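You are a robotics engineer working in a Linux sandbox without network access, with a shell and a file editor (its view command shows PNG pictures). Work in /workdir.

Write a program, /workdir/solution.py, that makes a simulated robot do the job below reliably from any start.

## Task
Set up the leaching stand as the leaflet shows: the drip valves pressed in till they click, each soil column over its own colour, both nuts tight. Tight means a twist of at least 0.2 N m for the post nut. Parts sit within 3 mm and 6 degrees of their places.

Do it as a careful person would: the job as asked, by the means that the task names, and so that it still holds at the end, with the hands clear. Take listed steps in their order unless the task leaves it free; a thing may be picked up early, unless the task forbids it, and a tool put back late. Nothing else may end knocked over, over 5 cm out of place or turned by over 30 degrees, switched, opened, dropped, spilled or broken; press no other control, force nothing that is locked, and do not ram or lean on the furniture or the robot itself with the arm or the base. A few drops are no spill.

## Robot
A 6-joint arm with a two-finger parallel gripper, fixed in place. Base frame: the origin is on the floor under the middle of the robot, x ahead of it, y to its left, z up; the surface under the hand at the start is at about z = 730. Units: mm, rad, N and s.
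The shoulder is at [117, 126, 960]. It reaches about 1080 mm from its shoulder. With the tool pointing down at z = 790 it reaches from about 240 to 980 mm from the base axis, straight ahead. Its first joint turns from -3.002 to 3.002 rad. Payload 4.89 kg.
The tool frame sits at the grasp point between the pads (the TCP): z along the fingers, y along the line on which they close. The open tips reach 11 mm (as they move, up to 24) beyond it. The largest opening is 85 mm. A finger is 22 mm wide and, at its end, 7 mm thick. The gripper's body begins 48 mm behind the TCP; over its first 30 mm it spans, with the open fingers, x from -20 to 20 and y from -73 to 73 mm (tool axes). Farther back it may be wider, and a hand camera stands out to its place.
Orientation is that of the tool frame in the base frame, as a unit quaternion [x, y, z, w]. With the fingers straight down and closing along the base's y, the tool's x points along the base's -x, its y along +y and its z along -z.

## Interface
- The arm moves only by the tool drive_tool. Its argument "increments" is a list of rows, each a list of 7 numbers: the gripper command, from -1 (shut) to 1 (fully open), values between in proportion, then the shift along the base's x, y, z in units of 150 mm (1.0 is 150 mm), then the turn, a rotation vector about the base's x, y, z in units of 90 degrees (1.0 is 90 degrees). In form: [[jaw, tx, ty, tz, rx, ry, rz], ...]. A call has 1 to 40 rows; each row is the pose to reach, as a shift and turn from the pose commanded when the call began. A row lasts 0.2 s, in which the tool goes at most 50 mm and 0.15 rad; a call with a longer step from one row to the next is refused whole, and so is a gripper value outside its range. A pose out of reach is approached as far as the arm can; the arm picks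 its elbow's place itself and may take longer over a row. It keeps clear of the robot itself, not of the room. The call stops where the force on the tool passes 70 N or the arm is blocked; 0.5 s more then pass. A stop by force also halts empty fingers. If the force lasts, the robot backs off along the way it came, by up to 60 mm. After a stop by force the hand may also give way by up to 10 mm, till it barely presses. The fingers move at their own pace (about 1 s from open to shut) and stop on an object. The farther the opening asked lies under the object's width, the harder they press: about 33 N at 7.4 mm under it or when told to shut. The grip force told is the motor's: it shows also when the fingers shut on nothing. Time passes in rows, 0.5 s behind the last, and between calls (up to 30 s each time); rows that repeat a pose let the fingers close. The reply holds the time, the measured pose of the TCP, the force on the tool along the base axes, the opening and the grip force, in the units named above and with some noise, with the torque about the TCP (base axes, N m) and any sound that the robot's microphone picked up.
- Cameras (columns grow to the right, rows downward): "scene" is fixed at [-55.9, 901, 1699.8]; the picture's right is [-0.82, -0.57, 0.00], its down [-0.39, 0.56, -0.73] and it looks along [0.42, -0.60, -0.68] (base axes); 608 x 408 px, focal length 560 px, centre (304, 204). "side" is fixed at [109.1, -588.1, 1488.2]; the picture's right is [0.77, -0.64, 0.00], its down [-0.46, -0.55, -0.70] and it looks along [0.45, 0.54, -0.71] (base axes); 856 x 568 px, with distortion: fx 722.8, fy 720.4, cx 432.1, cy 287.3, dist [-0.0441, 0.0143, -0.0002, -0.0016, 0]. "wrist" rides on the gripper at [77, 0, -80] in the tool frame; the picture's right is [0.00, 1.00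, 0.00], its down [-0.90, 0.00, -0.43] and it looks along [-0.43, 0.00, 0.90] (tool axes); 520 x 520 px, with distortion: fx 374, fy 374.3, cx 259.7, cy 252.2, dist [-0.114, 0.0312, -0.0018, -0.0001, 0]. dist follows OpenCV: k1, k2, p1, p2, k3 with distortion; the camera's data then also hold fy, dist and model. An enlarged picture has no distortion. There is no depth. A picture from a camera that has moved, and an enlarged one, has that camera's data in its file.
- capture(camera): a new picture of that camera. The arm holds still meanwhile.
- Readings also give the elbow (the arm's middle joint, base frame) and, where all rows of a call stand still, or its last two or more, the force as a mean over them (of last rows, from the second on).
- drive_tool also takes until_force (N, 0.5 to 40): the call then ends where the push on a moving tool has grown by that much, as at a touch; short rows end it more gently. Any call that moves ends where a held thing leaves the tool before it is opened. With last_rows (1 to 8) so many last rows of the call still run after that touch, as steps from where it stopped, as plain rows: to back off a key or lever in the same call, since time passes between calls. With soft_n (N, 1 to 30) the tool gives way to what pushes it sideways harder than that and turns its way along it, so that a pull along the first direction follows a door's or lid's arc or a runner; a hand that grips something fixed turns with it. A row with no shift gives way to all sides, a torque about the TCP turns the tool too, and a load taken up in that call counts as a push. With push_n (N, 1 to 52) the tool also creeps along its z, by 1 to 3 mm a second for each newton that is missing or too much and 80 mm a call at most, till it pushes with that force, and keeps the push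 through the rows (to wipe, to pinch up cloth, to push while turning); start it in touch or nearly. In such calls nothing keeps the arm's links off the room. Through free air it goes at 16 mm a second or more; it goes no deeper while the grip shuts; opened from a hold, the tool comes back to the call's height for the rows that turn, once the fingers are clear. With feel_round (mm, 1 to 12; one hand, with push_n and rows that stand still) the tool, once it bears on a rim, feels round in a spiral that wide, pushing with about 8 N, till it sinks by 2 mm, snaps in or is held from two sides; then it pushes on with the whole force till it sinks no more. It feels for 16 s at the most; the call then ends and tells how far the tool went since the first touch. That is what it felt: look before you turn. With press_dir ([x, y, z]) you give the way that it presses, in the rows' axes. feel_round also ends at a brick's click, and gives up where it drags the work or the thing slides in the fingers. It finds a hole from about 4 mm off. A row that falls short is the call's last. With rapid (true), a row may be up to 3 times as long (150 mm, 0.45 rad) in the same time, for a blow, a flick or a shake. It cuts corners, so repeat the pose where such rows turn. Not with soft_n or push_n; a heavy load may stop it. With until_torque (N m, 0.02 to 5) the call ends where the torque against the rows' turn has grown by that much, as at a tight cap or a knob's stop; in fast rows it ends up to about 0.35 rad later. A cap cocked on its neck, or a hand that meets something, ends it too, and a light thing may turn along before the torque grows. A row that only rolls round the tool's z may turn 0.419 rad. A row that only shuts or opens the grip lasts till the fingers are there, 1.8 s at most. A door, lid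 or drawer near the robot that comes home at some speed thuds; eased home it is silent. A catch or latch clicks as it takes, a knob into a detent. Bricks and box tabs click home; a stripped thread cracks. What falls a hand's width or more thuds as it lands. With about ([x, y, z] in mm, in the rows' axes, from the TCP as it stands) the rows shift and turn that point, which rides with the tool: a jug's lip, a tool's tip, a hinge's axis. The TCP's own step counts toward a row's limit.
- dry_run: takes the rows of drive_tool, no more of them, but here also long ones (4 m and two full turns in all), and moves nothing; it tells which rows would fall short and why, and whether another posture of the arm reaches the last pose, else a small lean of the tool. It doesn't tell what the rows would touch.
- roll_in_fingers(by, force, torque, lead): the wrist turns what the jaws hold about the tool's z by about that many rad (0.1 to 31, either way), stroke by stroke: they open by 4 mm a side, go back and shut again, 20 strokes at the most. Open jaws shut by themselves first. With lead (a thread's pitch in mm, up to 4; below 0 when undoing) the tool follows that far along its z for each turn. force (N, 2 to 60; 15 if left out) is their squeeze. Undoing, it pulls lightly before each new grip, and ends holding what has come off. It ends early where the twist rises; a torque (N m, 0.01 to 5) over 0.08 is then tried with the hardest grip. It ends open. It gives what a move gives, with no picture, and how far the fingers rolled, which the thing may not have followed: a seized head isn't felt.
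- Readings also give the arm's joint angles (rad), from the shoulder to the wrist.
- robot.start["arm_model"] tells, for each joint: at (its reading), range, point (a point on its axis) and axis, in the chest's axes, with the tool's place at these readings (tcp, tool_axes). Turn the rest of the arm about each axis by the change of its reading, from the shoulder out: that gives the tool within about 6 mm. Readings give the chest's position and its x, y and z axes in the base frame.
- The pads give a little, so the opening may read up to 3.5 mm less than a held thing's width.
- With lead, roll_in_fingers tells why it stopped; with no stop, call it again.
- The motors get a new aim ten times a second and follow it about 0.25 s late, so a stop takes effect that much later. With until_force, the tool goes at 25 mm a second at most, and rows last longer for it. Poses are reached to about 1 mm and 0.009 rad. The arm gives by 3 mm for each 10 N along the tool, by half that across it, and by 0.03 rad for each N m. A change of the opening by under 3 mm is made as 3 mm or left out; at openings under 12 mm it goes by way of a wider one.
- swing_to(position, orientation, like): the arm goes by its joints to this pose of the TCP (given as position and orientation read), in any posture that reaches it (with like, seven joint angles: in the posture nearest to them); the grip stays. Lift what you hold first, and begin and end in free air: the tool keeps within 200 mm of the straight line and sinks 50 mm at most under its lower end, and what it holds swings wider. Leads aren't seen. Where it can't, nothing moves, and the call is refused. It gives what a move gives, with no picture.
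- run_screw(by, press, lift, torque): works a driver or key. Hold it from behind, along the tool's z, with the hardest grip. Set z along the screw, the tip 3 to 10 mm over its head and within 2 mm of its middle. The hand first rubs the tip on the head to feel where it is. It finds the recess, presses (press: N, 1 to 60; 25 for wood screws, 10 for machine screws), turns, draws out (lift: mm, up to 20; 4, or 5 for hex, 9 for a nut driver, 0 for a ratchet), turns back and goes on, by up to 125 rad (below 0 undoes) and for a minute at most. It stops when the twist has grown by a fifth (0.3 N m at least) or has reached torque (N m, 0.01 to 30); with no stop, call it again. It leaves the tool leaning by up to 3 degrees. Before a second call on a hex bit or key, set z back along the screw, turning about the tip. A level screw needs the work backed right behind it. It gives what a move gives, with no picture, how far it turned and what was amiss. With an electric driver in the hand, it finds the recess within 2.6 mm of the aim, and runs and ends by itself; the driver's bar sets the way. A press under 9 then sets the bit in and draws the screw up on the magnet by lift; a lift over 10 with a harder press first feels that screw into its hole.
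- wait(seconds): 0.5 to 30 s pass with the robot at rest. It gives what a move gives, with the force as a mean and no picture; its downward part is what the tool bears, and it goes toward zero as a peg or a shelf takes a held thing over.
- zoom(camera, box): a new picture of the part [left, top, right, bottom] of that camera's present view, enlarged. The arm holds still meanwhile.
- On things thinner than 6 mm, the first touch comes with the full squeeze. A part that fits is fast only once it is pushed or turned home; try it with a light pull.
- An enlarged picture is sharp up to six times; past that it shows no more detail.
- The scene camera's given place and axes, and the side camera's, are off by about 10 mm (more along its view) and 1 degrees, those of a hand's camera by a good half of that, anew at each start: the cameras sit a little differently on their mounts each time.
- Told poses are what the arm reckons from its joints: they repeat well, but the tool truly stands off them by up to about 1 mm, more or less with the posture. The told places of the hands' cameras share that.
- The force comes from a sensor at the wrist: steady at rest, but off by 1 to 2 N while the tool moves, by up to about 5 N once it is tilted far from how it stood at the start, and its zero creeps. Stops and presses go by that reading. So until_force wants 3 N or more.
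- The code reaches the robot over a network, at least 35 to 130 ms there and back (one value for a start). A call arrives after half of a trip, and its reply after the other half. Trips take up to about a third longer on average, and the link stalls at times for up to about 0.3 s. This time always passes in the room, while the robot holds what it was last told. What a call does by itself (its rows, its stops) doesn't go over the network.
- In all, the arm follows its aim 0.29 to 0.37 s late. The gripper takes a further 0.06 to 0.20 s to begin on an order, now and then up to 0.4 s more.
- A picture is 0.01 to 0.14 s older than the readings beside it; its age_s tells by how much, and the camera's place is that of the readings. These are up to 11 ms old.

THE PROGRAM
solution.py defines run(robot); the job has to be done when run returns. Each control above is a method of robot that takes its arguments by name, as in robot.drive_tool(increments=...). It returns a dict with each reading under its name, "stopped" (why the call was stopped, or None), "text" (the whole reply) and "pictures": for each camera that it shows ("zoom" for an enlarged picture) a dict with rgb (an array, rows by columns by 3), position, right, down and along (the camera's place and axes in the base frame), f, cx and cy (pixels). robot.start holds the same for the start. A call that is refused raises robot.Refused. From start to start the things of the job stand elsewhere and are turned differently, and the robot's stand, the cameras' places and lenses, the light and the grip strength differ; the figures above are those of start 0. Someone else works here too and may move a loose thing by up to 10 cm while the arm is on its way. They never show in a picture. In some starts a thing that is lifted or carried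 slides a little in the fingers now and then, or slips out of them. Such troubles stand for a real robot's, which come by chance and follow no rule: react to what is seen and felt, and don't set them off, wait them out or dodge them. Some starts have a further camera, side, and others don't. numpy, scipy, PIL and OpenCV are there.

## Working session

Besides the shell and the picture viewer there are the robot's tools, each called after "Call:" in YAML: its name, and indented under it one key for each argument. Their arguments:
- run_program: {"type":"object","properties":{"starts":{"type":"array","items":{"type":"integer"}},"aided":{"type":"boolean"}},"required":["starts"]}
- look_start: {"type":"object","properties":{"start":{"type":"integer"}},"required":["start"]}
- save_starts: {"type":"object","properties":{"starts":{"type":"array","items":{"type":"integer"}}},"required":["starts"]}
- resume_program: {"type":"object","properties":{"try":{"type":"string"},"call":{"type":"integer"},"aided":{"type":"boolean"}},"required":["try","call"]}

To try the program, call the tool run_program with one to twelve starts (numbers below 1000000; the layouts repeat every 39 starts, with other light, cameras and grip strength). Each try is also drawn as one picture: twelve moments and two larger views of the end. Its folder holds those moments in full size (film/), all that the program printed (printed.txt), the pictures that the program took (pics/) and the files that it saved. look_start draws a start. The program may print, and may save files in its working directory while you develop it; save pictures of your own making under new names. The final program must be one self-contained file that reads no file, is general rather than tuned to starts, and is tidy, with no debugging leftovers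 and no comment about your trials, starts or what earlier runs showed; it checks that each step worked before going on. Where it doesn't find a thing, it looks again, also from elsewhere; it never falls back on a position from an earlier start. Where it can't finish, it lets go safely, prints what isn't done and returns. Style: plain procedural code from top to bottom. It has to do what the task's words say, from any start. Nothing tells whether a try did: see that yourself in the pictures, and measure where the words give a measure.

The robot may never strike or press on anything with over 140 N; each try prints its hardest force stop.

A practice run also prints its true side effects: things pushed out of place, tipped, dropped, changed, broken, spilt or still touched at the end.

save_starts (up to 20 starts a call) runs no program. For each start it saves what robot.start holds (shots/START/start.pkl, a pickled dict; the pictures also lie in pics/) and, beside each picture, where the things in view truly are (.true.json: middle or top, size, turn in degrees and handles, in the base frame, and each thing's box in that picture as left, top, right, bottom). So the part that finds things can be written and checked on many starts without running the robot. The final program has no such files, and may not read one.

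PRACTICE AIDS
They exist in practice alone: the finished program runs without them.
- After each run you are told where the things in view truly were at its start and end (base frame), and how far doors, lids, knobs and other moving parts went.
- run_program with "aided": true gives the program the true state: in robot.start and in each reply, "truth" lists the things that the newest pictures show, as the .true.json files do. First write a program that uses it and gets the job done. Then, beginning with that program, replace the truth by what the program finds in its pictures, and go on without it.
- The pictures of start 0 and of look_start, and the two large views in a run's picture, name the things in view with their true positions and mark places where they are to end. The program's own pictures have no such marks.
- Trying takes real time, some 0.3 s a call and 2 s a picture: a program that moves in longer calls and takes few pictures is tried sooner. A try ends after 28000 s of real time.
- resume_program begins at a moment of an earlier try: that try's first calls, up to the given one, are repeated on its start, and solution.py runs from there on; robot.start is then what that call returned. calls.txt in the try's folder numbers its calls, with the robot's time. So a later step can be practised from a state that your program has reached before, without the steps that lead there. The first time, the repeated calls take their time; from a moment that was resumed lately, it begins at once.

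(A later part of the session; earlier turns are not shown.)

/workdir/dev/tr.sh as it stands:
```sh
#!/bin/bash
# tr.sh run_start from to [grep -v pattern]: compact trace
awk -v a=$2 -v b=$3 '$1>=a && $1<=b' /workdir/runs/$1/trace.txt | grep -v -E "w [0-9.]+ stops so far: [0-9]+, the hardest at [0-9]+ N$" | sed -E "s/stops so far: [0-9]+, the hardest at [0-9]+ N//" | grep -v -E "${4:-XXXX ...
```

Call:
run_program:
  starts: [29,68,107,60,61,34,73,74,99]
  aided: true

```text
start 29: the program ran to its end; ended at 2552 s after 1304 calls; force stops 1, the hardest at 70 N; side effects: leach nut0 on the floor; picture: runs/036_start29/film.png
truly, at the start (base frame, mm): leaching stand middle [735.0, 51.0, 807.0], turned -161.0 degrees; collecting vial middle [711.0, 341.0, 765.0], turned 153.0 degrees; collecting vial middle [792.0, 335.0, 765.0], turned -171.0 degrees; collecting vial middle [855.0, 283.0, 765.0], turned -106.0 degrees; collecting vial middle [852.0, 329.0, 765.0], turned -96.0 degrees; valve bar middle [901.0, 398.0, 745.0], turned -15.0 degrees; guide bar middle [764.0, 496.0, 750.0], turned -6.0 degrees; red soil column middle [951.0, -188.0, 742.0], turned 90.0 degrees; reservoir cup middle [770.0, -119.0, 758.0], turned -102.0 degrees; yellow soil column middle [864.0, -311.0, 779.0], turned 70.0 degrees; reservoir cup middle [780.0, -171.0, 758.0], turned -90.0 degrees; green soil column middle [659.0, -291.0, 779.0], turned -115.0 degrees; reservoir cup middle [780.0, -229.0, 758.0], turned -90.0 degrees; blue soil column middle [890.0, -124.0, 779.0], turned 53.0 degrees; reservoir cup middle [780.0, -287.0, 758.0], turned -90.0 degrees; drip valve middle [896.0, -244.0, 748.0], turned -22.0 degrees
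truly, at the end (base frame, mm): leaching stand middle [735.0, 51.0, 807.0], turned -161.0 degrees; collecting vial middle [709.0, 42.0, 766.0], turned -69.0 degrees; collecting vial middle [813.0, 77.0, 766.0], turned 47.0 degrees; collecting vial middle [761.0, 60.0, 766.0], turned 172.0 degrees; collecting vial middle [657.0, 25.0, 766.0], turned -47.0 degrees; valve bar middle [735.0, 51.0, 808.0], turned 19.0 degrees; guide bar middle [735.0, 51.0, 870.0], turned -161.0 degrees; red soil column middle [951.0, -188.0, 742.0], turned 90.0 degrees; reservoir cup middle [770.0, -119.0, 758.0], turned -102.0 degrees; yellow soil column middle [722.0, 260.0, 745.0], turned -32.0 degrees; reservoir cup middle [780.0, -171.0, 758.0], turned -90.0 degrees; green soil column middle [659.0, -291.0, 779.0], turned -115.0 degrees; reservoir cup middle [780.0, -229.0, 758.0], turned -90.0 degrees; blue soil column middle [890.0, -124.0, 779.0], turned 53.0 degrees; reservoir cup middle [780.0, -287.0, 758.0], turned -90.0 degrees; drip valve middle [709.0, 42.0, 819.0], turned 135.0 degrees
Stopped: dev patience. Not fitted: nut, column, column, column, column, cup, cup, cup, cup.
calls 1304 sim 2552.2 real 3564 cpu 500 None

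start 68: the program ran to its end; ended at 2626 s after 1387 calls; force stops 0; side effects: leach nut0 on the floor; picture: runs/036_start68/film.png
truly, at the start (base frame, mm): leaching stand middle [735.0, 51.0, 807.0], turned -161.0 degrees; collecting vial middle [711.0, 342.0, 765.0], turned 153.0 degrees; collecting vial middle [792.0, 335.0, 765.0], turned -171.0 degrees; collecting vial middle [855.0, 284.0, 765.0], turned -106.0 degrees; collecting vial middle [852.0, 329.0, 765.0], turned -96.0 degrees; valve bar middle [901.0, 398.0, 745.0], turned -15.0 degrees; guide bar middle [764.0, 496.0, 750.0], turned -6.0 degrees; red soil column middle [951.0, -188.0, 742.0], turned 90.0 degrees; reservoir cup middle [770.0, -119.0, 758.0], turned -102.0 degrees; yellow soil column middle [864.0, -311.0, 779.0], turned 70.0 degrees; reservoir cup middle [780.0, -171.0, 758.0], turned -90.0 degrees; green soil column middle [659.0, -291.0, 779.0], turned -115.0 degrees; reservoir cup middle [780.0, -229.0, 758.0], turned -90.0 degrees; blue soil column middle [890.0, -124.0, 779.0], turned 53.0 degrees; reservoir cup middle [780.0, -287.0, 758.0], turned -90.0 degrees; drip valve middle [896.0, -244.0, 748.0], turned -22.0 degrees
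truly, at the end (base frame, mm): leaching stand middle [735.0, 51.0, 807.0], turned -161.0 degrees; collecting vial middle [761.0, 60.0, 766.0], turned 141.0 degrees; collecting vial middle [813.0, 77.0, 766.0], turned 57.0 degrees; collecting vial middle [657.0, 25.0, 766.0], turned -118.0 degrees; collecting vial middle [709.0, 42.0, 766.0], turned -57.0 degrees; valve bar middle [735.0, 51.0, 808.0], turned 19.0 degrees; guide bar middle [735.0, 51.0, 870.0], turned -161.0 degrees; red soil column middle [951.0, -188.0, 742.0], turned 90.0 degrees; reservoir cup middle [770.0, -119.0, 758.0], turned -102.0 degrees; yellow soil column middle [657.0, 214.0, 742.0], turned -25.0 degrees; reservoir cup middle [723.0, -141.0, 758.0], turned -121.0 degrees; green soil column middle [659.0, -291.0, 779.0], turned -115.0 degrees; reservoir cup middle [780.0, -229.0, 758.0], turned -90.0 degrees; blue soil column middle [890.0, -124.0, 779.0], turned 53.0 degrees; reservoir cup middle [780.0, -287.0, 758.0], turned -90.0 degrees; drip valve middle [709.0, 42.0, 819.0], turned 154.0 degrees
Stopped: dev patience. Not fitted: nut, column, column, column, column, cup, cup, cup, cup.
calls 1387 sim 2626.4 real 3746 cpu 575 None

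start 107: the program ran to its end; ended at 2846 s after 1499 calls; force stops 0; side effects: none; picture: runs/036_start107/film.png
truly, at the start (base frame, mm): leaching stand middle [735.0, 51.0, 807.0], turned -161.0 degrees; collecting vial middle [711.0, 341.0, 765.0], turned 153.0 degrees; collecting vial middle [792.0, 335.0, 765.0], turned -171.0 degrees; collecting vial middle [855.0, 283.0, 765.0], turned -106.0 degrees; collecting vial middle [852.0, 329.0, 765.0], turned -96.0 degrees; valve bar middle [901.0, 398.0, 745.0], turned -15.0 degrees; guide bar middle [764.0, 496.0, 750.0], turned -6.0 degrees; red soil column middle [951.0, -188.0, 742.0], turned 90.0 degrees; reservoir cup middle [770.0, -119.0, 758.0], turned -102.0 degrees; yellow soil column middle [864.0, -311.0, 779.0], turned 70.0 degrees; reservoir cup middle [780.0, -171.0, 758.0], turned -90.0 degrees; green soil column middle [659.0, -291.0, 779.0], turned -115.0 degrees; reservoir cup middle [780.0, -229.0, 758.0], turned -90.0 degrees; blue soil column middle [890.0, -124.0, 779.0], turned 53.0 degrees; reservoir cup middle [780.0, -287.0, 758.0], turned -90.0 degrees; drip valve middle [896.0, -244.0, 748.0], turned -22.0 degrees
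truly, at the end (base frame, mm): leaching stand middle [732.0, 54.0, 807.0], turned -160.0 degrees; collecting vial middle [706.0, 44.0, 766.0], turned 153.0 degrees; collecting vial middle [758.0, 64.0, 766.0], turned -170.0 degrees; collecting vial middle [655.0, 25.0, 766.0], turned -56.0 degrees; collecting vial middle [810.0, 82.0, 766.0], turned 124.0 degrees; valve bar middle [732.0, 53.0, 808.0], turned 20.0 degrees; guide bar middle [732.0, 54.0, 870.0], turned -160.0 degrees; red soil column middle [951.0, -188.0, 742.0], turned 90.0 degrees; reservoir cup middle [770.0, -119.0, 758.0], turned -102.0 degrees; yellow soil column middle [657.0, 199.0, 742.0], turned -27.0 degrees; reservoir cup middle [780.0, -171.0, 758.0], turned -90.0 degrees; green soil column middle [659.0, -291.0, 779.0], turned -115.0 degrees; reservoir cup middle [780.0, -229.0, 758.0], turned -90.0 degrees; blue soil column middle [890.0, -124.0, 779.0], turned 53.0 degrees; reservoir cup middle [780.0, -287.0, 758.0], turned -90.0 degrees; drip valve middle [706.0, 44.0, 819.0], turned -84.0 degrees
Stopped: dev patience. Not fitted: nut, column, column, column, column, cup, cup, cup, cup.
calls 1499 sim 2845.5 real 4283 cpu 621 None

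start 60: the program ran to its end; ended at 3116 s after 1564 calls; force stops 0; side effects: none; picture: runs/036_start60/film.png
truly, at the start (base frame, mm): leaching stand middle [756.0, 47.0, 807.0], turned 158.0 degrees; collecting vial middle [767.0, 356.0, 765.0], turned 0.0 degrees; collecting vial middle [733.0, 298.0, 765.0], turned 113.0 degrees; collecting vial middle [800.0, 251.0, 745.0], turned -1.0 degrees; collecting vial middle [826.0, 372.0, 765.0], turned 77.0 degrees; valve bar middle [747.0, 426.0, 751.0], turned 2.0 degrees; guide bar middle [745.0, 496.0, 750.0], turned 2.0 degrees; red soil column middle [905.0, -327.0, 772.0], turned 48.0 degrees; reservoir cup middle [725.0, -88.0, 758.0], turned -19.0 degrees; yellow soil column middle [769.0, -173.0, 779.0], turned -62.0 degrees; reservoir cup middle [722.0, -330.0, 750.0], turned -66.0 degrees; green soil column middle [706.0, -254.0, 779.0], turned -120.0 degrees; reservoir cup middle [780.0, -229.0, 758.0], turned -90.0 degrees; blue soil column middle [968.0, -185.0, 772.0], turned 149.0 degrees; reservoir cup middle [780.0, -287.0, 758.0], turned -90.0 degrees; drip valve middle [628.0, -350.0, 740.0], turned -116.0 degrees
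truly, at the end (base frame, mm): leaching stand middle [755.0, 47.0, 807.0], turned 158.0 degrees; collecting vial middle [679.0, 78.0, 766.0], turned -40.0 degrees; collecting vial middle [730.0, 57.0, 766.0], turned 67.0 degrees; collecting vial middle [832.0, 16.0, 766.0], turned 111.0 degrees; collecting vial middle [781.0, 36.0, 766.0], turned 54.0 degrees; valve bar middle [756.0, 47.0, 808.0], turned -22.0 degrees; guide bar middle [755.0, 47.0, 869.0], turned 158.0 degrees; red soil column middle [832.0, 17.0, 873.0], turned 16.0 degrees; reservoir cup middle [730.0, 58.0, 925.0], turned -52.0 degrees; yellow soil column middle [780.0, 37.0, 873.0], turned -75.0 degrees; reservoir cup middle [780.0, 37.0, 925.0], turned -59.0 degrees; green soil column middle [730.0, 58.0, 873.0], turned -132.0 degrees; reservoir cup middle [679.0, 78.0, 925.0], turned 78.0 degrees; blue soil column middle [679.0, 79.0, 873.0], turned 107.0 degrees; reservoir cup middle [832.0, 16.0, 925.0], turned -61.0 degrees; drip valve middle [832.0, 16.0, 819.0], turned -45.0 degrees
The stand is set up.
calls 1564 sim 3115.7 real 4288 cpu 461 None

start 61: the program ran to its end; ended at 2699 s after 1243 calls; force stops 0; side effects: none; picture: runs/036_start61/film.png
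truly, at the start (base frame, mm): leaching stand middle [675.0, -7.0, 807.0], turned -146.0 degrees; collecting vial middle [508.0, 242.0, 765.0], turned 6.0 degrees; collecting vial middle [674.0, 192.0, 765.0], turned 164.0 degrees; collecting vial middle [483.0, 154.0, 745.0], turned -5.0 degrees; collecting vial middle [767.0, 184.0, 765.0], turned -56.0 degrees; valve bar middle [648.0, 326.0, 751.0], turned -3.0 degrees; guide bar middle [652.0, 396.0, 750.0], turned -3.0 degrees; red soil column middle [606.0, -370.0, 761.0], turned -41.0 degrees; reservoir cup middle [522.0, -380.0, 758.0], turned 61.0 degrees; yellow soil column middle [726.0, -181.0, 779.0], turned 160.0 degrees; reservoir cup middle [780.0, -233.0, 758.0], turned -8.0 degrees; green soil column middle [710.0, -361.0, 779.0], turned 0.0 degrees; reservoir cup middle [609.0, -285.0, 758.0], turned 155.0 degrees; blue soil column middle [769.0, -304.0, 779.0], turned 173.0 degrees; reservoir cup middle [495.0, -291.0, 758.0], turned -112.0 degrees; drip valve middle [712.0, -282.0, 748.0], turned -166.0 degrees
truly, at the end (base frame, mm): leaching stand middle [675.0, -6.0, 807.0], turned -146.0 degrees; collecting vial middle [652.0, -22.0, 766.0], turned 20.0 degrees; collecting vial middle [698.0, 9.0, 766.0], turned -172.0 degrees; collecting vial middle [743.0, 40.0, 766.0], turned 77.0 degrees; collecting vial middle [606.0, -53.0, 766.0], turned -41.0 degrees; valve bar middle [674.0, -6.0, 808.0], turned 34.0 degrees; guide bar middle [675.0, -6.0, 869.0], turned -146.0 degrees; red soil column middle [742.0, 40.0, 873.0], turned -161.0 degrees; reservoir cup middle [697.0, 8.0, 925.0], turned -85.0 degrees; yellow soil column middle [697.0, 9.0, 873.0], turned -166.0 degrees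; reservoir cup middle [606.0, -53.0, 925.0], turned 36.0 degrees; green soil column middle [651.0, -22.0, 873.0], turned 35.0 degrees; reservoir cup middle [651.0, -22.0, 925.0], turned 100.0 degrees; blue soil column middle [606.0, -53.0, 873.0], turned -130.0 degrees; reservoir cup middle [743.0, 40.0, 925.0], turned -78.0 degrees; drip valve middle [697.0, 9.0, 819.0], turned -99.0 degrees
The stand is set up.
calls 1243 sim 2699.0 real 4014 cpu 403 None

start 34: the program ran to its end; ended at 1242 s after 643 calls; force stops 0; side effects: none; picture: runs/036_start34/film.png
truly, at the start (base frame, mm): leaching stand middle [678.0, 148.0, 807.0], turned 143.0 degrees; collecting vial middle [586.0, 399.0, 765.0], turned 78.0 degrees; collecting vial middle [650.0, 340.0, 765.0], turned -133.0 degrees; collecting vial middle [655.0, 402.0, 765.0], turned 125.0 degrees; collecting vial middle [789.0, 378.0, 765.0], turned 180.0 degrees; valve bar middle [689.0, 473.0, 751.0], turned 7.0 degrees; guide bar middle [681.0, 543.0, 750.0], turned 7.0 degrees; red soil column middle [826.0, -276.0, 772.0], turned 11.0 degrees; reservoir cup middle [542.0, -22.0, 750.0], turned -64.0 degrees; yellow soil column middle [647.0, -141.0, 779.0], turned -142.0 degrees; reservoir cup middle [691.0, -45.0, 758.0], turned -15.0 degrees; green soil column middle [597.0, -264.0, 779.0], turned 114.0 degrees; reservoir cup middle [721.0, -142.0, 758.0], turned 70.0 degrees; blue soil column middle [688.0, -328.0, 742.0], turned 180.0 degrees; reservoir cup middle [603.0, 2.0, 747.0], turned 175.0 degrees; drip valve middle [766.0, -31.0, 748.0], turned -167.0 degrees
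truly, at the end (base frame, mm): leaching stand middle [678.0, 148.0, 807.0], turned 143.0 degrees; collecting vial middle [700.0, 121.0, 769.0], turned 118.0 degrees; collecting vial middle [603.0, 370.0, 766.0], turned -144.0 degrees; collecting vial middle [675.0, 29.0, 758.0], turned 111.0 degrees; collecting vial middle [761.0, 296.0, 758.0], turned -180.0 degrees; valve bar middle [689.0, 473.0, 751.0], turned 7.0 degrees; guide bar middle [681.0, 543.0, 750.0], turned 7.0 degrees; red soil column middle [826.0, -276.0, 772.0], turned 11.0 degrees; reservoir cup middle [542.0, -22.0, 750.0], turned -64.0 degrees; yellow soil column middle [647.0, -141.0, 779.0], turned -142.0 degrees; reservoir cup middle [691.0, -45.0, 758.0], turned -15.0 degrees; green soil column middle [597.0, -264.0, 779.0], turned 114.0 degrees; reservoir cup middle [721.0, -142.0, 758.0], turned 70.0 degrees; blue soil column middle [688.0, -328.0, 742.0], turned 180.0 degrees; reservoir cup middle [603.0, 2.0, 747.0], turned 175.0 degrees; drip valve middle [766.0, -31.0, 748.0], turned -167.0 degrees
Stopped: dev patience. Not fitted: vial, vial, vial, vial, valve bar, valve, valve, valve, valve, guide bar, nut, nut, column, column, column, column, cup, cup, cup, cup.
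calls 643 sim 1241.6 real 1964 cpu 297 None

start 73: the program ran to its end; ended at 2671 s after 1269 calls; force stops 1, the hardest at 70 N; side effects: none; picture: runs/036_start73/film.png
truly, at the start (base frame, mm): leaching stand middle [678.0, 147.0, 807.0], turned 143.0 degrees; collecting vial middle [586.0, 399.0, 765.0], turned 78.0 degrees; collecting vial middle [650.0, 340.0, 765.0], turned -133.0 degrees; collecting vial middle [655.0, 402.0, 765.0], turned 125.0 degrees; collecting vial middle [789.0, 378.0, 765.0], turned 180.0 degrees; valve bar middle [689.0, 473.0, 751.0], turned 7.0 degrees; guide bar middle [681.0, 542.0, 750.0], turned 7.0 degrees; red soil column middle [826.0, -276.0, 772.0], turned 11.0 degrees; reservoir cup middle [542.0, -22.0, 750.0], turned -64.0 degrees; yellow soil column middle [647.0, -142.0, 779.0], turned -142.0 degrees; reservoir cup middle [691.0, -45.0, 758.0], turned -15.0 degrees; green soil column middle [597.0, -264.0, 779.0], turned 114.0 degrees; reservoir cup middle [721.0, -142.0, 758.0], turned 70.0 degrees; blue soil column middle [687.0, -328.0, 742.0], turned 180.0 degrees; reservoir cup middle [603.0, 2.0, 747.0], turned 175.0 degrees; drip valve middle [766.0, -32.0, 748.0], turned -167.0 degrees
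truly, at the end (base frame, mm): leaching stand middle [678.0, 147.0, 807.0], turned 143.0 degrees; collecting vial middle [700.0, 130.0, 766.0], turned -79.0 degrees; collecting vial middle [744.0, 97.0, 766.0], turned -10.0 degrees; collecting vial middle [612.0, 197.0, 766.0], turned 118.0 degrees; collecting vial middle [656.0, 163.0, 766.0], turned -157.0 degrees; valve bar middle [677.0, 146.0, 808.0], turned 143.0 degrees; guide bar middle [678.0, 147.0, 869.0], turned 143.0 degrees; red soil column middle [744.0, 97.0, 873.0], turned -115.0 degrees; reservoir cup middle [700.0, 130.0, 925.0], turned 40.0 degrees; yellow soil column middle [699.0, 129.0, 873.0], turned 92.0 degrees; reservoir cup middle [744.0, 96.0, 925.0], turned 48.0 degrees; green soil column middle [655.0, 163.0, 873.0], turned -16.0 degrees; reservoir cup middle [656.0, 163.0, 925.0], turned 135.0 degrees; blue soil column middle [611.0, 196.0, 873.0], turned 168.0 degrees; reservoir cup middle [612.0, 196.0, 925.0], turned 147.0 degrees; drip valve middle [743.0, 97.0, 819.0], turned -121.0 degrees
The stand is set up.
calls 1269 sim 2670.8 real 3944 cpu 326 None

start 74: the program ran to its end; ended at 3316 s after 1452 calls; force stops 0; side effects: none; picture: runs/036_start74/film.png
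truly, at the start (base frame, mm): leaching stand middle [742.0, -11.0, 807.0], turned 164.0 degrees; collecting vial middle [640.0, 237.0, 765.0], turned -26.0 degrees; collecting vial middle [740.0, 280.0, 765.0], turned 63.0 degrees; collecting vial middle [817.0, 271.0, 765.0], turned 169.0 degrees; collecting vial middle [830.0, 179.0, 745.0], turned 174.0 degrees; valve bar middle [744.0, 359.0, 751.0], turned -3.0 degrees; guide bar middle [747.0, 429.0, 750.0], turned -3.0 degrees; red soil column middle [663.0, -477.0, 742.0], turned -173.0 degrees; reservoir cup middle [942.0, -244.0, 747.0], turned 92.0 degrees; yellow soil column middle [826.0, -183.0, 779.0], turned -90.0 degrees; reservoir cup middle [760.0, -207.0, 758.0], turned 56.0 degrees; green soil column middle [757.0, -367.0, 750.0], turned 108.0 degrees; reservoir cup middle [629.0, -204.0, 758.0], turned -133.0 degrees; blue soil column middle [809.0, -267.0, 750.0], turned 60.0 degrees; reservoir cup middle [797.0, -465.0, 748.0], turned 3.0 degrees; drip valve middle [662.0, -398.0, 748.0], turned -19.0 degrees
truly, at the end (base frame, mm): leaching stand middle [742.0, -12.0, 807.0], turned 164.0 degrees; collecting vial middle [663.0, 11.0, 766.0], turned -26.0 degrees; collecting vial middle [768.0, -19.0, 766.0], turned -173.0 degrees; collecting vial middle [715.0, -5.0, 766.0], turned -67.0 degrees; collecting vial middle [821.0, -34.0, 766.0], turned 147.0 degrees; valve bar middle [741.0, -11.0, 808.0], turned -16.0 degrees; guide bar middle [742.0, -12.0, 869.0], turned 164.0 degrees; red soil column middle [821.0, -33.0, 873.0], turned -111.0 degrees; reservoir cup middle [661.0, 11.0, 925.0], turned 179.0 degrees; yellow soil column middle [768.0, -18.0, 873.0], turned -86.0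 degrees; reservoir cup middle [821.0, -34.0, 925.0], turned -130.0 degrees; green soil column middle [715.0, -4.0, 873.0], turned 10.0 degrees; reservoir cup middle [768.0, -19.0, 925.0], turned -66.0 degrees; blue soil column middle [661.0, 11.0, 873.0], turned 30.0 degrees; reservoir cup middle [714.0, -4.0, 925.0], turned 61.0 degrees; drip valve middle [821.0, -34.0, 819.0], turned -166.0 degrees
The stand is set up.
calls 1452 sim 3316.1 real 4605 cpu 520 None

start 99: the program ran to its end; ended at 2691 s after 1340 calls; force stops 0; side effects: none; picture: runs/036_start99/film.png
truly, at the start (base frame, mm): leaching stand middle [756.0, 47.0, 807.0], turned 158.0 degrees; collecting vial middle [767.0, 356.0, 765.0], turned 0.0 degrees; collecting vial middle [733.0, 298.0, 765.0], turned 113.0 degrees; collecting vial middle [800.0, 251.0, 745.0], turned -1.0 degrees; collecting vial middle [826.0, 372.0, 765.0], turned 77.0 degrees; valve bar middle [747.0, 426.0, 751.0], turned 2.0 degrees; guide bar middle [745.0, 496.0, 750.0], turned 2.0 degrees; red soil column middle [905.0, -327.0, 772.0], turned 48.0 degrees; reservoir cup middle [725.0, -88.0, 758.0], turned -19.0 degrees; yellow soil column middle [769.0, -173.0, 779.0], turned -62.0 degrees; reservoir cup middle [722.0, -330.0, 750.0], turned -66.0 degrees; green soil column middle [706.0, -254.0, 779.0], turned -120.0 degrees; reservoir cup middle [780.0, -229.0, 758.0], turned -90.0 degrees; blue soil column middle [968.0, -185.0, 772.0], turned 149.0 degrees; reservoir cup middle [780.0, -287.0, 758.0], turned -90.0 degrees; drip valve middle [628.0, -350.0, 740.0], turned -116.0 degrees
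truly, at the end (base frame, mm): leaching stand middle [756.0, 47.0, 807.0], turned 158.0 degrees; collecting vial middle [730.0, 58.0, 766.0], turned 98.0 degrees; collecting vial middle [832.0, 17.0, 766.0], turned -110.0 degrees; collecting vial middle [680.0, 78.0, 766.0], turned -58.0 degrees; collecting vial middle [781.0, 37.0, 766.0], turned 164.0 degrees; valve bar middle [755.0, 47.0, 808.0], turned -22.0 degrees; guide bar middle [755.0, 47.0, 870.0], turned 158.0 degrees; red soil column middle [831.0, 16.0, 873.0], turned 95.0 degrees; reservoir cup middle [831.0, 16.0, 925.0], turned -62.0 degrees; yellow soil column middle [780.0, 38.0, 873.0], turned 106.0 degrees; reservoir cup middle [678.0, 78.0, 925.0], turned 102.0 degrees; green soil column middle [729.0, 58.0, 873.0], turned 47.0 degrees; reservoir cup middle [729.0, 58.0, 925.0], turned -112.0 degrees; blue soil column middle [678.0, 78.0, 873.0], turned 166.0 degrees; reservoir cup middle [780.0, 37.0, 925.0], turned -152.0 degrees; drip valve middle [780.0, 37.0, 819.0], turned -86.0 degrees
The stand is set up.
calls 1340 sim 2691.4 real 3667 cpu 346 None
```

```bash
cd /workdir; grep -n "fit_one.*nut" runs/036_start29/trace.txt | head -3; n=$(grep "fit_one.*nut" runs/036_start29/trace.txt | sed -n 2p | awk '{print $1}'); dev/tr.sh 036_start29 $n 1400 | cut -c1-200 | head -70; echo ======; n=$(grep "fit_one.*nut" runs/036_start107/trace.txt | sed -n 2p | awk '{print $1}'); dev/tr.sh 036_start107 $n 1600 | cut -c1-200 | head -90
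```

```text
268: 833  1680  fit_one  nut
290: 894  1794  fit_one  nut
309: 944  2028  fit_one  nut
894 missing {'nut': 1} cpu 4
894 fit_one nut
901 confirm <nut [732.6 -193.8 746.4] ax[0 0 100] m0.70 s0.70>
901 pick nut {c0.3 p[735.2 -193.8 765.9] tilt0 o44}
908 pick -> True
912 load d [.1 0 0] rot .0 s0.73 
912 insert {c0.2 p[860 90.4 907.5] tilt0 o40}
917 load d [.1 0 .1] rot .0 s0.74 
921 . [859.7 90.9 908.5] F [1. .4 .4] w 26.7 stop
923 . [859.7 90.9 908.5] F [.9 .5 .4] w 26.7 stop
923 lower short 4.1 [859.8 90.5 904.4]
924 load d [.2 0 0] rot .5 s0.74 
924 insert -> True
927 finish_seat nut -130.0
927 tighten_nut -130.0 False
934 . [858.4 92.8 905.9] F [.2 .9 -.5] w 40.8 fingers rolled: 17.279 | strokes: 7
935 . [859. 93.1 904.2] F [.7 .5 -.4] w 40.8 fingers rolled: 15.708 | strokes: 6
936 . [858.6 92.9 904.1] F [.4 .5 -.5] w 40.5 fingers rolled: 2.199 | strokes: 3 | stopped: the twist at the wrist rose to the torque asked for
936 tighten_nut -> True
944 seat nut -130.0 [-.4 .4 1.1] tilt 1.0 s0.71 
944 fit_one nut
950 seat nut 130.0 EMPTY
950 survey 
1070 new <nut [542.3 -561.6 744.4] ax[11 -99 -5] m0.28 s0.28>
1070 missing {} cpu 34
1070 fit_one nut
1078 confirm LOST <nut [542.3 -561.6 744.4] ax[11 -99 -5] m0.28 s0.28>
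1078 search_near [541.5 -554.1 744.8]
1090 missing {'nut': 1} cpu 3
1090 fit_one nut
1096 seat nut 130.0 EMPTY
1096 survey 
1180 new <nut [538.8 -252.1 742.2] ax[99 1 13] m0.44 s0.44>
1180 missing {} cpu 14
1180 fit_one nut
1187 confirm <nut [539.3 -255.4 745.7] ax[97 1 23] m0.30 s0.32>
1187 pick nut {c0.6 p[557.2 -255.2 758.] tilt31 o44}
1192 fit nut d [-1.2 -.1 0] rot [0 0 -.7] s0.08
1195 search_near [532. -255.4 744.]
1209 new <nut [543.1 -259.7 744.4] ax[100 1 9] m0.35 s0.35>
1209 missing {} cpu 0
1209 pick -> False
1209 fit_one nut
1216 confirm <nut [541.6 -264. 745.] ax[95 9 30] m0.26 s0.26>
1216 pick nut {c0.7 p[550.2 -263.2 764.9] tilt27 o44}
1219 fit nut d [-.7 .4 0] rot [0 0 -.3] s0.09
1222 search_near [534.5 -264.6 742.7]
1236 new <nut [543.3 -267.6 744.9] ax[100 0 9] m0.35 s0.35>
1236 missing {} cpu 1
1236 pick -> False
1236 fit_one nut
1243 confirm <nut [543.3 -255.1 741.9] ax[97 1 23] m0.30 s0.30>
1243 pick nut {c1.0 p[550.3 -255. 759.7] tilt16 o44}
1246 fit nut d [.7 .7 0] rot [0 0 .5] s0.12
1249 search_near [536. -255.1 740.2]
1263 new <nut [543.3 -259.9 744.1] ax[100 0 8] m0.35 s0.35>
1263 missing {} cpu 1
1263 pick -> False
1263 fit_one nut
1270 confirm LOST <nut [543.3 -259.9 744.1] ax[100 0 8] m0.35 s0.35>
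1270 search_near [535.9 -259.9 743.5]
1282 new <nut [450.2 -431.9 746.2] ax[0 99 -11] m0.31 s0.36>
1282 missing {} cpu 3
1282 fit_one nut
1289 confirm LOST <nut [450.2 -431.9 746.2] ax[0 99 -11] m0.31 s0.36>
1289 search_near [450.2 -439.4 747.1]
1302 new <nut [484.3 -284.2 741.] ax[-37 -26 89] m0.32 s0.32>
1302 missing {} cpu 3
======
864 seat nut -130.0 [0 .1 1.] tilt .7 s0.68 
864 fit_one nut
871 confirm LOST <nut [541.3 -261.9 741.7] ax[99 1 12] m0.32 s0.33>
871 search_near [533.9 -262. 740.8]
883 new <nut [574. -328.7 740.1] ax[0 0 100] m0.30 s0.35>
883 missing {} cpu 4
883 fit_one nut
890 confirm <nut [575.9 -327.5 740.4] ax[-26 -5 96] m0.35 s0.35>
890 pick nut {c0.1 p[572.9 -328. 761.9] tilt0 o44}
899 pick -> True
904 load d [.2 0 .2] rot .0 s0.40 
904 insert {c0.2 p[609.2 8.3 910.5] tilt14 o40}
909 load d [.1 0 .1] rot -.0 s0.42 
914 . [609.9 8.1 918.6] F [-1.3 -.8 .1] w 27.3 stop
916 . [609.9 8. 918.6] F [-1.3 -.8 .2] w 27.3 stop
916 lower short 11.1 [609.1 8.2 907.5]
917 . [617.4 8.6 913.6] F [-2.3 -1.7 7.5] w 26.5 the tool went since the first touch: [7.8, .6, -5.1]
918 . [618.5 9.3 913.4] F [-1.8 -1.7 .7] w 26.5 stop
920 . [619. 9.6 913.3] F [-1.2 -.9 .1] w 26.5 stop
920 lower short 5.8 [617.4 8.6 907.5]
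920 insert -> False
921 relocate_stand 
935 fit stand d [.2 -.1 0] rot [0 0 -.1] s0.46
935 relocate_stand -> [4]
938 load d [.2 0 .2] rot .0 s0.34 
938 insert {c0.2 p[608.7 8.6 910.7] tilt14 o40}
940 load d [0 0 0] rot .0 s0.37 
944 . [608.4 8.7 917.6] F [-1.2 -.2 .6] w 26.0 stop
946 . [608.7 8.4 917.6] F [-1.5 -.4 .1] w 26.0 stop
946 lower short 9.9 [608.8 8.7 907.7]
947 . [610.7 4.9 917.7] F [-3. -.7 7.7] w 26.0 the tool went since the first touch: [2.3, -3.4, .2]
948 . [610.2 5. 917.4] F [-1.4 -.2 .5] w 26.0 stop
950 . [610.2 5. 917.4] F [-1.2 -.2 -.1] w 26.0 stop
950 lower short 9.7 [610.7 4.9 907.7]
950 insert -> False
955 load d [0 0 0] rot .0 s0.31 
955 insert {c0.2 p[608.7 8.6 910.7] tilt14 o40}
960 load d [0 0 0] rot -.0 s0.34 
965 . [607.9 8.4 917.3] F [-1.2 -.7 .5] w 26.0 stop
967 . [608.9 8.4 917.5] F [-1.4 -.7 .3] w 26.0 stop
967 lower short 9.8 [608.7 8.6 907.7]
968 . [610.5 4.9 917.6] F [-2.9 -1.1 7.8] w 26.0 the tool went since the first touch: [2.0, -3.6, .0]
969 . [610.4 4.7 917.6] F [-1.9 -.4 .7] w 26.0 stop
971 . [610.1 3.9 917.1] F [-1.4 -.5 .3] w 26.0 stop
973 . [610 3.9 917.1] F [-1.4 -.4 .3] w 26.0 stop
973 lower short 9.4 [610.5 4.9 907.7]
973 insert -> False
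974 relocate_stand 
988 fit stand d [0 .1 0] rot [0 0 0] s0.45
988 relocate_stand -> [4]
991 load d [-.3 0 -.3] rot -.0 s0.35 
991 insert {c0.2 p[609.1 8.7 910.6] tilt14 o40}
996 load d [.2 0 .2] rot .0 s0.35 
1001 . [609.1 8.4 917.6] F [-1.3 -.5 .6] w 26.0 stop
1003 . [609.1 8.4 917.6] F [-1.2 -.4 .1] w 26.0 stop
1003 lower short 9.9 [608.7 8.6 907.7]
1004 . [612.6 12.1 913.4] F [-1.7 .1 7.6] w 26.0 the tool went since the first touch: [3.4, 3.8, -4.1]
1005 . [612.6 11.9 913.5] F [-1.3 0 .9] w 26.0 stop
1007 . [612.6 11.9 913.5] F [-.8 -.6 -.2] w 26.0 stop
1007 lower short 5.8 [612.6 12.1 907.7]
1007 insert -> False
1008 put_down 
1013 load d [0 0 -.1] rot -.0 s0.39 
1017 . [656.8 454.5 770.6] F [-.5 .2 .8] w 26.0 stop
1019 . [656.8 454.5 770.6] F [-.6 .4 .5] w 26.0 stop
1019 lower short 10.6 [656.6 454.3 760]
1022 fit_one nut
1030 confirm <nut [650.9 455.9 748.2] ax[13 10 99] m0.33 s0.33>
1030 pick nut {c0.2 p[653.7 458. 767.3] tilt9 o44}
1037 pick -> True
1041 load d [-.1 0 -.2] rot .0 s0.35 
1041 insert {c0.2 p[612.3 9.7 907.1] tilt0 o40}
1043 load d [-.1 0 -.8] rot 1.6 s0.38 
1043 insert -> False
1044 relocate_stand 
1057 fit stand d [-2.7 3.2 0] rot [0 0 1.8] s0.43
1057 relocate_stand -> [4]
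1060 load d [0 0 -.1] rot .0 s0.31 
1060 insert {c0.3 p[610.4 8.9 906.2] tilt1 o40}
1062 load d [0 0 -.1] rot .0 s0.32 
1065 . [610.5 9.4 914.4] F [-.3 -.4 .9] w 27.6 stop
1067 . [610.5 9.4 914.3] F [-.4 -.2 .6] w 27.3 stop
1067 lower short 11.0 [610.7 9.1 903.3]
1068 . [610.8 9.3 913.] F [-.1 -.7 8.1] w 26.0 the tool went since the first touch: [.1, -.1, -1.3]
1069 . [611.1 9.7 912.9] F [0 -.6 1.8] w 26.0 stop
1071 . [610.3 10.6 912.8] F [0 -.5 .9] w 26.0 stop
1071 lower short 9.5 [610.8 9.3 903.3]
1071 insert -> False
1076 load d [-.5 0 -.9] rot -.0 s0.28 
1076 insert {c0.3 p[609.9 9.1 905.2] tilt1 o40}
```

```bash
cd /workdir; dev/tr.sh 036_start34 0 330 | cut -c1-200 | grep -v "^1[0-9][0-9] new" | head -90
```

```text
31 stand [677.2 148.8 730] [0 0 143.4] s0.62 err [2.4 -.3 -2.6] [14.9 -7.1 -6.1] [5. 0 0]
31 survey 
115 missing {} cpu 119
115 fit_one vial
121 confirm <vial [584.6 399.5 766.7] ax[0 0 100] m0.55 s0.55 T[1.4 -.5 -1.7]>
121 pick vial {c0.2 p[583.6 399.5 791.9] tilt0 o48}
131 pick -> True
137 load d [.7 0 .6] rot .2 s0.57 T[.3 -.8 -.9]
137 insert {c0.2 p[698.1 131.7 792.7] tilt0 o44}
138 . [698.5 132.1 869.] F [.3 -.1 .1] w .0 heard: thud | stopped in row 5: the held thing left the tool; the commanded pose is now the measured one
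138 SETTLE FAILED [698.1 131.7 812.7] [698.5 132.1 869.]
138 insert -> False
139 search_near [698.3 132.3 870.1]
152 missing {'vial': 1} cpu 4
152 fit_one vial
158 confirm <vial [788.4 378.9 766.1] ax[0 0 100] m0.51 s0.51 T[.6 -.9 -1.1]>
158 pick vial {c0.2 p[789.4 378.9 791.4] tilt0 o48}
168 pick -> True
173 load d [-.2 0 -.4] rot .4 s0.56 T[.8 -.9 -.8]
173 insert {c0.2 p[698.5 132. 791.7] tilt0 o44}
174 . [698.3 131.7 853.7] F [-.1 -.3 1.9] w 28.3 stop
174 SETTLE FAILED [698.5 132. 811.7] [698.3 131.7 853.7]
174 insert -> False
175 relocate_stand 
189 fit stand d [-.2 -.1 0] rot [0 0 0] s0.56
189 relocate_stand -> [4]
192 load d [.2 0 .2] rot .0 s0.51 T[.3 -.6 -.3]
192 insert {c0.2 p[700 131.9 791.8] tilt0 o44}
193 . [699.6 131.7 853.7] F [-.2 -.1 1.3] w 28.3 stop
193 SETTLE FAILED [700 131.9 811.8] [699.6 131.7 853.7]
193 insert -> False
198 load d [-.3 0 -.3] rot .0 s0.52 T[1.1 -.4 -.9]
198 insert {c0.2 p[699.8 132. 791.5] tilt0 o44}
199 . [700.2 131.5 853.5] F [.4 .4 1.3] w 28.3 stop
199 SETTLE FAILED [699.8 132. 811.5] [700.2 131.5 853.5]
199 insert -> False
200 relocate_stand 
213 fit stand d [-.3 0 0] rot [0 0 0] s0.53
213 relocate_stand -> [4]
216 load d [-.3 0 -.4] rot .1 s0.53 T[.1 0 -.3]
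216 insert {c0.2 p[699.1 132.2 791.2] tilt0 o44}
217 . [699.8 132.2 852.3] F [.3 .7 1.5] w 28.3 stop
217 SETTLE FAILED [699.1 132.2 811.2] [699.8 132.2 852.3]
217 insert -> False
218 put_down 
222 load d [-.2 0 -.2] rot .0 s0.52 T[.5 -.7 -.5]
227 . [776. 281.4 782.4] F [.6 .5 .8] w 28.3 stop
229 . [775.6 281. 782.4] F [.6 .6 .2] w 28.3 stop
229 lower short 8.5 [775.7 281.4 773.9]
232 fit_one vial
239 confirm <vial [653.6 402.8 766.1] ax[0 0 100] m0.54 s0.54 T[1.4 -.8 -1.1]>
239 pick vial {c0.2 p[654.6 402.8 791.3] tilt0 o48}
247 pick -> True
251 load d [0 0 -.4] rot .9 s0.55 T[1.4 -.4 -.5]
251 insert {c0.2 p[699.4 132. 791.7] tilt0 o44}
252 . [700.4 131.4 853.4] F [0 .7 .8] w 30.0 stop
252 SETTLE FAILED [699.4 132. 811.7] [700.4 131.4 853.4]
252 insert -> False
253 relocate_stand 
266 fit stand d [-.2 0 0] rot [0 0 0] s0.52
266 relocate_stand -> [4]
269 load d [0 0 .3] rot -.7 s0.53 T[.4 -.8 -.7]
269 insert {c0.2 p[699.5 131.9 792.] tilt0 o44}
270 . [699.4 131.2 853.1] F [.3 1.1 1.3] w 29.2 stop
270 SETTLE FAILED [699.5 131.9 812.] [699.4 131.2 853.1]
270 insert -> False
275 load d [0 0 0] rot -.0 s0.51 T[.7 -.6 -.5]
275 insert {c0.2 p[699.5 131.9 792.] tilt0 o44}
276 . [699.1 132. 853.1] F [.8 1.1 1.4] w 29.2 stop
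276 SETTLE FAILED [699.5 131.9 812.] [699.1 132. 853.1]
276 insert -> False
277 relocate_stand 
290 fit stand d [.1 .2 0] rot [0 0 0] s0.52
290 relocate_stand -> [4]
293 load d [-.1 0 0] rot -.3 s0.52 T[.1 -.3 0]
293 insert {c0.2 p[699.6 132.1 792.] tilt0 o44}
294 . [700 131.6 853.2] F [.9 .4 1.] w 29.2 stop
294 SETTLE FAILED [699.6 132.1 812.] [700 131.6 853.2]
294 insert -> False
295 put_down 
299 load d [.4 0 .2] rot .4 s0.56 T[.7 -.2 -.4]
304 . [674.8 29.7 783.6] F [1.1 .8 .7] w 29.2 stop
306 . [674.8 29.6 783.6] F [.9 .8 .6] w 29.2 stop
306 lower short 8.4 [675.2 29.4 775.2]
309 fit_one vial
316 confirm <vial [648.8 340.5 766.8] ax[0 0 100] m0.55 s0.55 T[1.2 -.5 -1.8]>
316 pick vial {c0.2 p[649.8 340.5 792.] tilt0 o48}
325 pick -> True
329 load d [.3 0 .1] rot .5 s0.55 T[1.3 -.8 -.9]
329 insert {c0.2 p[699.5 132.1 791.7] tilt0 o44}
```

```bash
cd /workdir; for s in 29 68 107; do echo == $s; dev/tr.sh 036_start$s 0 900 | grep -E "nut|thud|make_room|shift_aside|push|put_down" | cut -c1-170 | head -32; done; cat dev/rv.py
```

```text
== 29
114 new <nut [733.2 -193.8 745.1] ax[0 0 100] m0.65 s0.65>
114 new <nut [576.4 -328. 739.3] ax[-23 0 97] m0.34 s0.34>
442 make_room valve 
442 shift_aside valve 
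449 put_down 
464 shift_aside -> True
533 make_room valve 
533 shift_aside valve 
533 shift_aside -> False
540 shift_aside column 
550 put_down 
555 . [672.8 235.3 843.8] F [-2.2 2.4 .3] w .0 heard: thud | stopped in row 22: the held thing left the tool; the commanded pose is now the measured one
569 shift_aside -> True
576 make_room valve 
576 shift_aside valve 
585 put_down 
597 shift_aside -> True
669 make_room valve 
669 shift_aside valve 
680 put_down 
695 shift_aside -> True
833 fit_one nut
839 confirm <nut [575.5 -327.3 740.6] ax[-18 -20 96] m0.38 s0.38>
839 pick nut {c0.1 p[573.5 -329.5 762.] tilt0 o44}
883 . [558.5 -32.4 1052.6] F [.5 .6 -.6] w 85.2 heard: thud, thud, thud
894 missing {'nut': 1} cpu 4
894 fit_one nut
== 68
115 new <nut [732.9 -193.5 745.1] ax[0 0 100] m0.64 s0.64>
115 new <nut [699.1 88.2 742.4] ax[-38 92 4] m0.21 s0.21>
235 put_down 
430 make_room valve 
430 shift_aside valve 
439 put_down 
453 shift_aside -> True
513 make_room valve 
513 shift_aside valve 
513 shift_aside -> False
519 shift_aside column 
527 put_down 
540 shift_aside -> True
548 make_room valve 
548 shift_aside valve 
555 put_down 
570 shift_aside -> True
636 make_room valve 
636 shift_aside valve 
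644 put_down 
656 shift_aside -> True
790 fit_one nut
797 confirm <nut [732.4 -193.4 746.6] ax[0 0 100] m0.64 s0.64>
797 pick nut {c0.3 p[735. -193.4 766.1] tilt0 o44}
823 fit_one nut
830 confirm <nut [732.5 -193.4 746.5] ax[0 0 100] m0.66 s0.66>
830 pick nut {c0.7 p[732.5 -193.4 766.] tilt0 o44}
858 finish_seat nut -130.0
858 tighten_nut -130.0 False
868 tighten_nut -> True
876 seat nut -130.0 [-.2 -.2 .5] tilt .7 s0.68 
876 fit_one nut
== 107
114 new <nut [732.4 -194.2 745.3] ax[0 0 100] m0.61 s0.61>
114 new <nut [541.3 -261.9 741.7] ax[99 1 12] m0.32 s0.33>
427 make_room valve 
427 shift_aside valve 
439 put_down 
454 shift_aside -> True
532 make_room valve 
532 shift_aside valve 
532 shift_aside -> False
538 shift_aside column 
545 put_down 
559 shift_aside -> True
566 make_room valve 
566 shift_aside valve 
575 put_down 
587 shift_aside -> True
658 make_room valve 
658 shift_aside valve 
665 put_down 
678 shift_aside -> True
817 fit_one nut
824 confirm <nut [732.2 -194.2 746.4] ax[0 0 100] m0.62 s0.62>
824 pick nut {c0.3 p[734.8 -194.2 765.9] tilt0 o44}
849 finish_seat nut -130.0
849 tighten_nut -130.0 False
856 tighten_nut -> True
864 seat nut -130.0 [0 .1 1.] tilt .7 s0.68 
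864 fit_one nut
871 confirm LOST <nut [541.3 -261.9 741.7] ax[99 1 12] m0.32 s0.33>
883 new <nut [574. -328.7 740.1] ax[0 0 100] m0.30 s0.35>
883 fit_one nut
890 confirm <nut [575.9 -327.5 740.4] ax[-26 -5 96] m0.35 s0.35>
from lib import *
def unstrip(o):
    if isinstance(o,dict):
        d={k:unstrip(v) if k!='shape' else v for k,v in o.items()}
        if d.get('kind') in SHAPES: d['shape']=SHAPES[d['kind']]
        if 'taken_at' in d and 'width' not in d: d['width']=grip_width(d['kind'])
        if 'taken_at' in d and 'down' not in d and abs(d['p']).max()<200: d['down']=d['R']@d['taken_at'][1].T@-Z
        return d
    if isinstance(o,list): return [unstrip(v) for v in o]
    return o
def RV(run,a,b=None):
    "views of a run between two call numbers, each with rig and truth"
    out=[]
    for f in sorted(glob.glob(f'/workdir/runs/{run}/v*.pkl')):
        n=int(os.path.basename(f)[1:-4])
        if a<=n<=(b or a):
            d=unstrip(pickle.load(open(f,'rb'))); v=d['view']; A=v['told_axes']
            w=make_view(dict(rgb=cv2.imdecode(v['rgb'],1),f=v['f'],cx=v['centre'][0],cy=v['centre'][1],position=v['told_eye'],right=A[:,0],down=A[:,1],along=A[:,2]),d['rig']['error'])
            out.append(dict(w,veils=v['veils'],white=v['white'],rig=d['rig'],truth=d['truth'],n=n))
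    return out
def show(views,cols=4,s=0.6,marks=True):
    ims=[]
    for v in views:
        r=v['rig']; T=around(r)+([carried(r)] if r['held'] else []) if marks else []
        im=overlay(v,T,s,T); cv2.putText(im,str(v['n']),(3,15),0,.5,(0,255,255)); ims.append(im)
    tile(ims,min(cols,len(ims)))
if __name__=='__main__':
    V=[]
    for a in sys.argv[1:]:
        if 'start' in a: run=a
        else: V+=RV(run,*map(int,a.split('-')))
    show(V,int(os.environ.get('C',4)),float(os.environ.get('S',.6)),os.environ.get('M','1')=='1')
def RG(run,n):
    "the last saved state of a run at or before call n"
    f=[f for f in sorted(glob.glob(f'/workdir/runs/{run}/rig*.pkl')) if int(os.path.basename(f)[3:-4])<=n][-1]
    return unstrip(pickle.load(open(f,'rb')))
```

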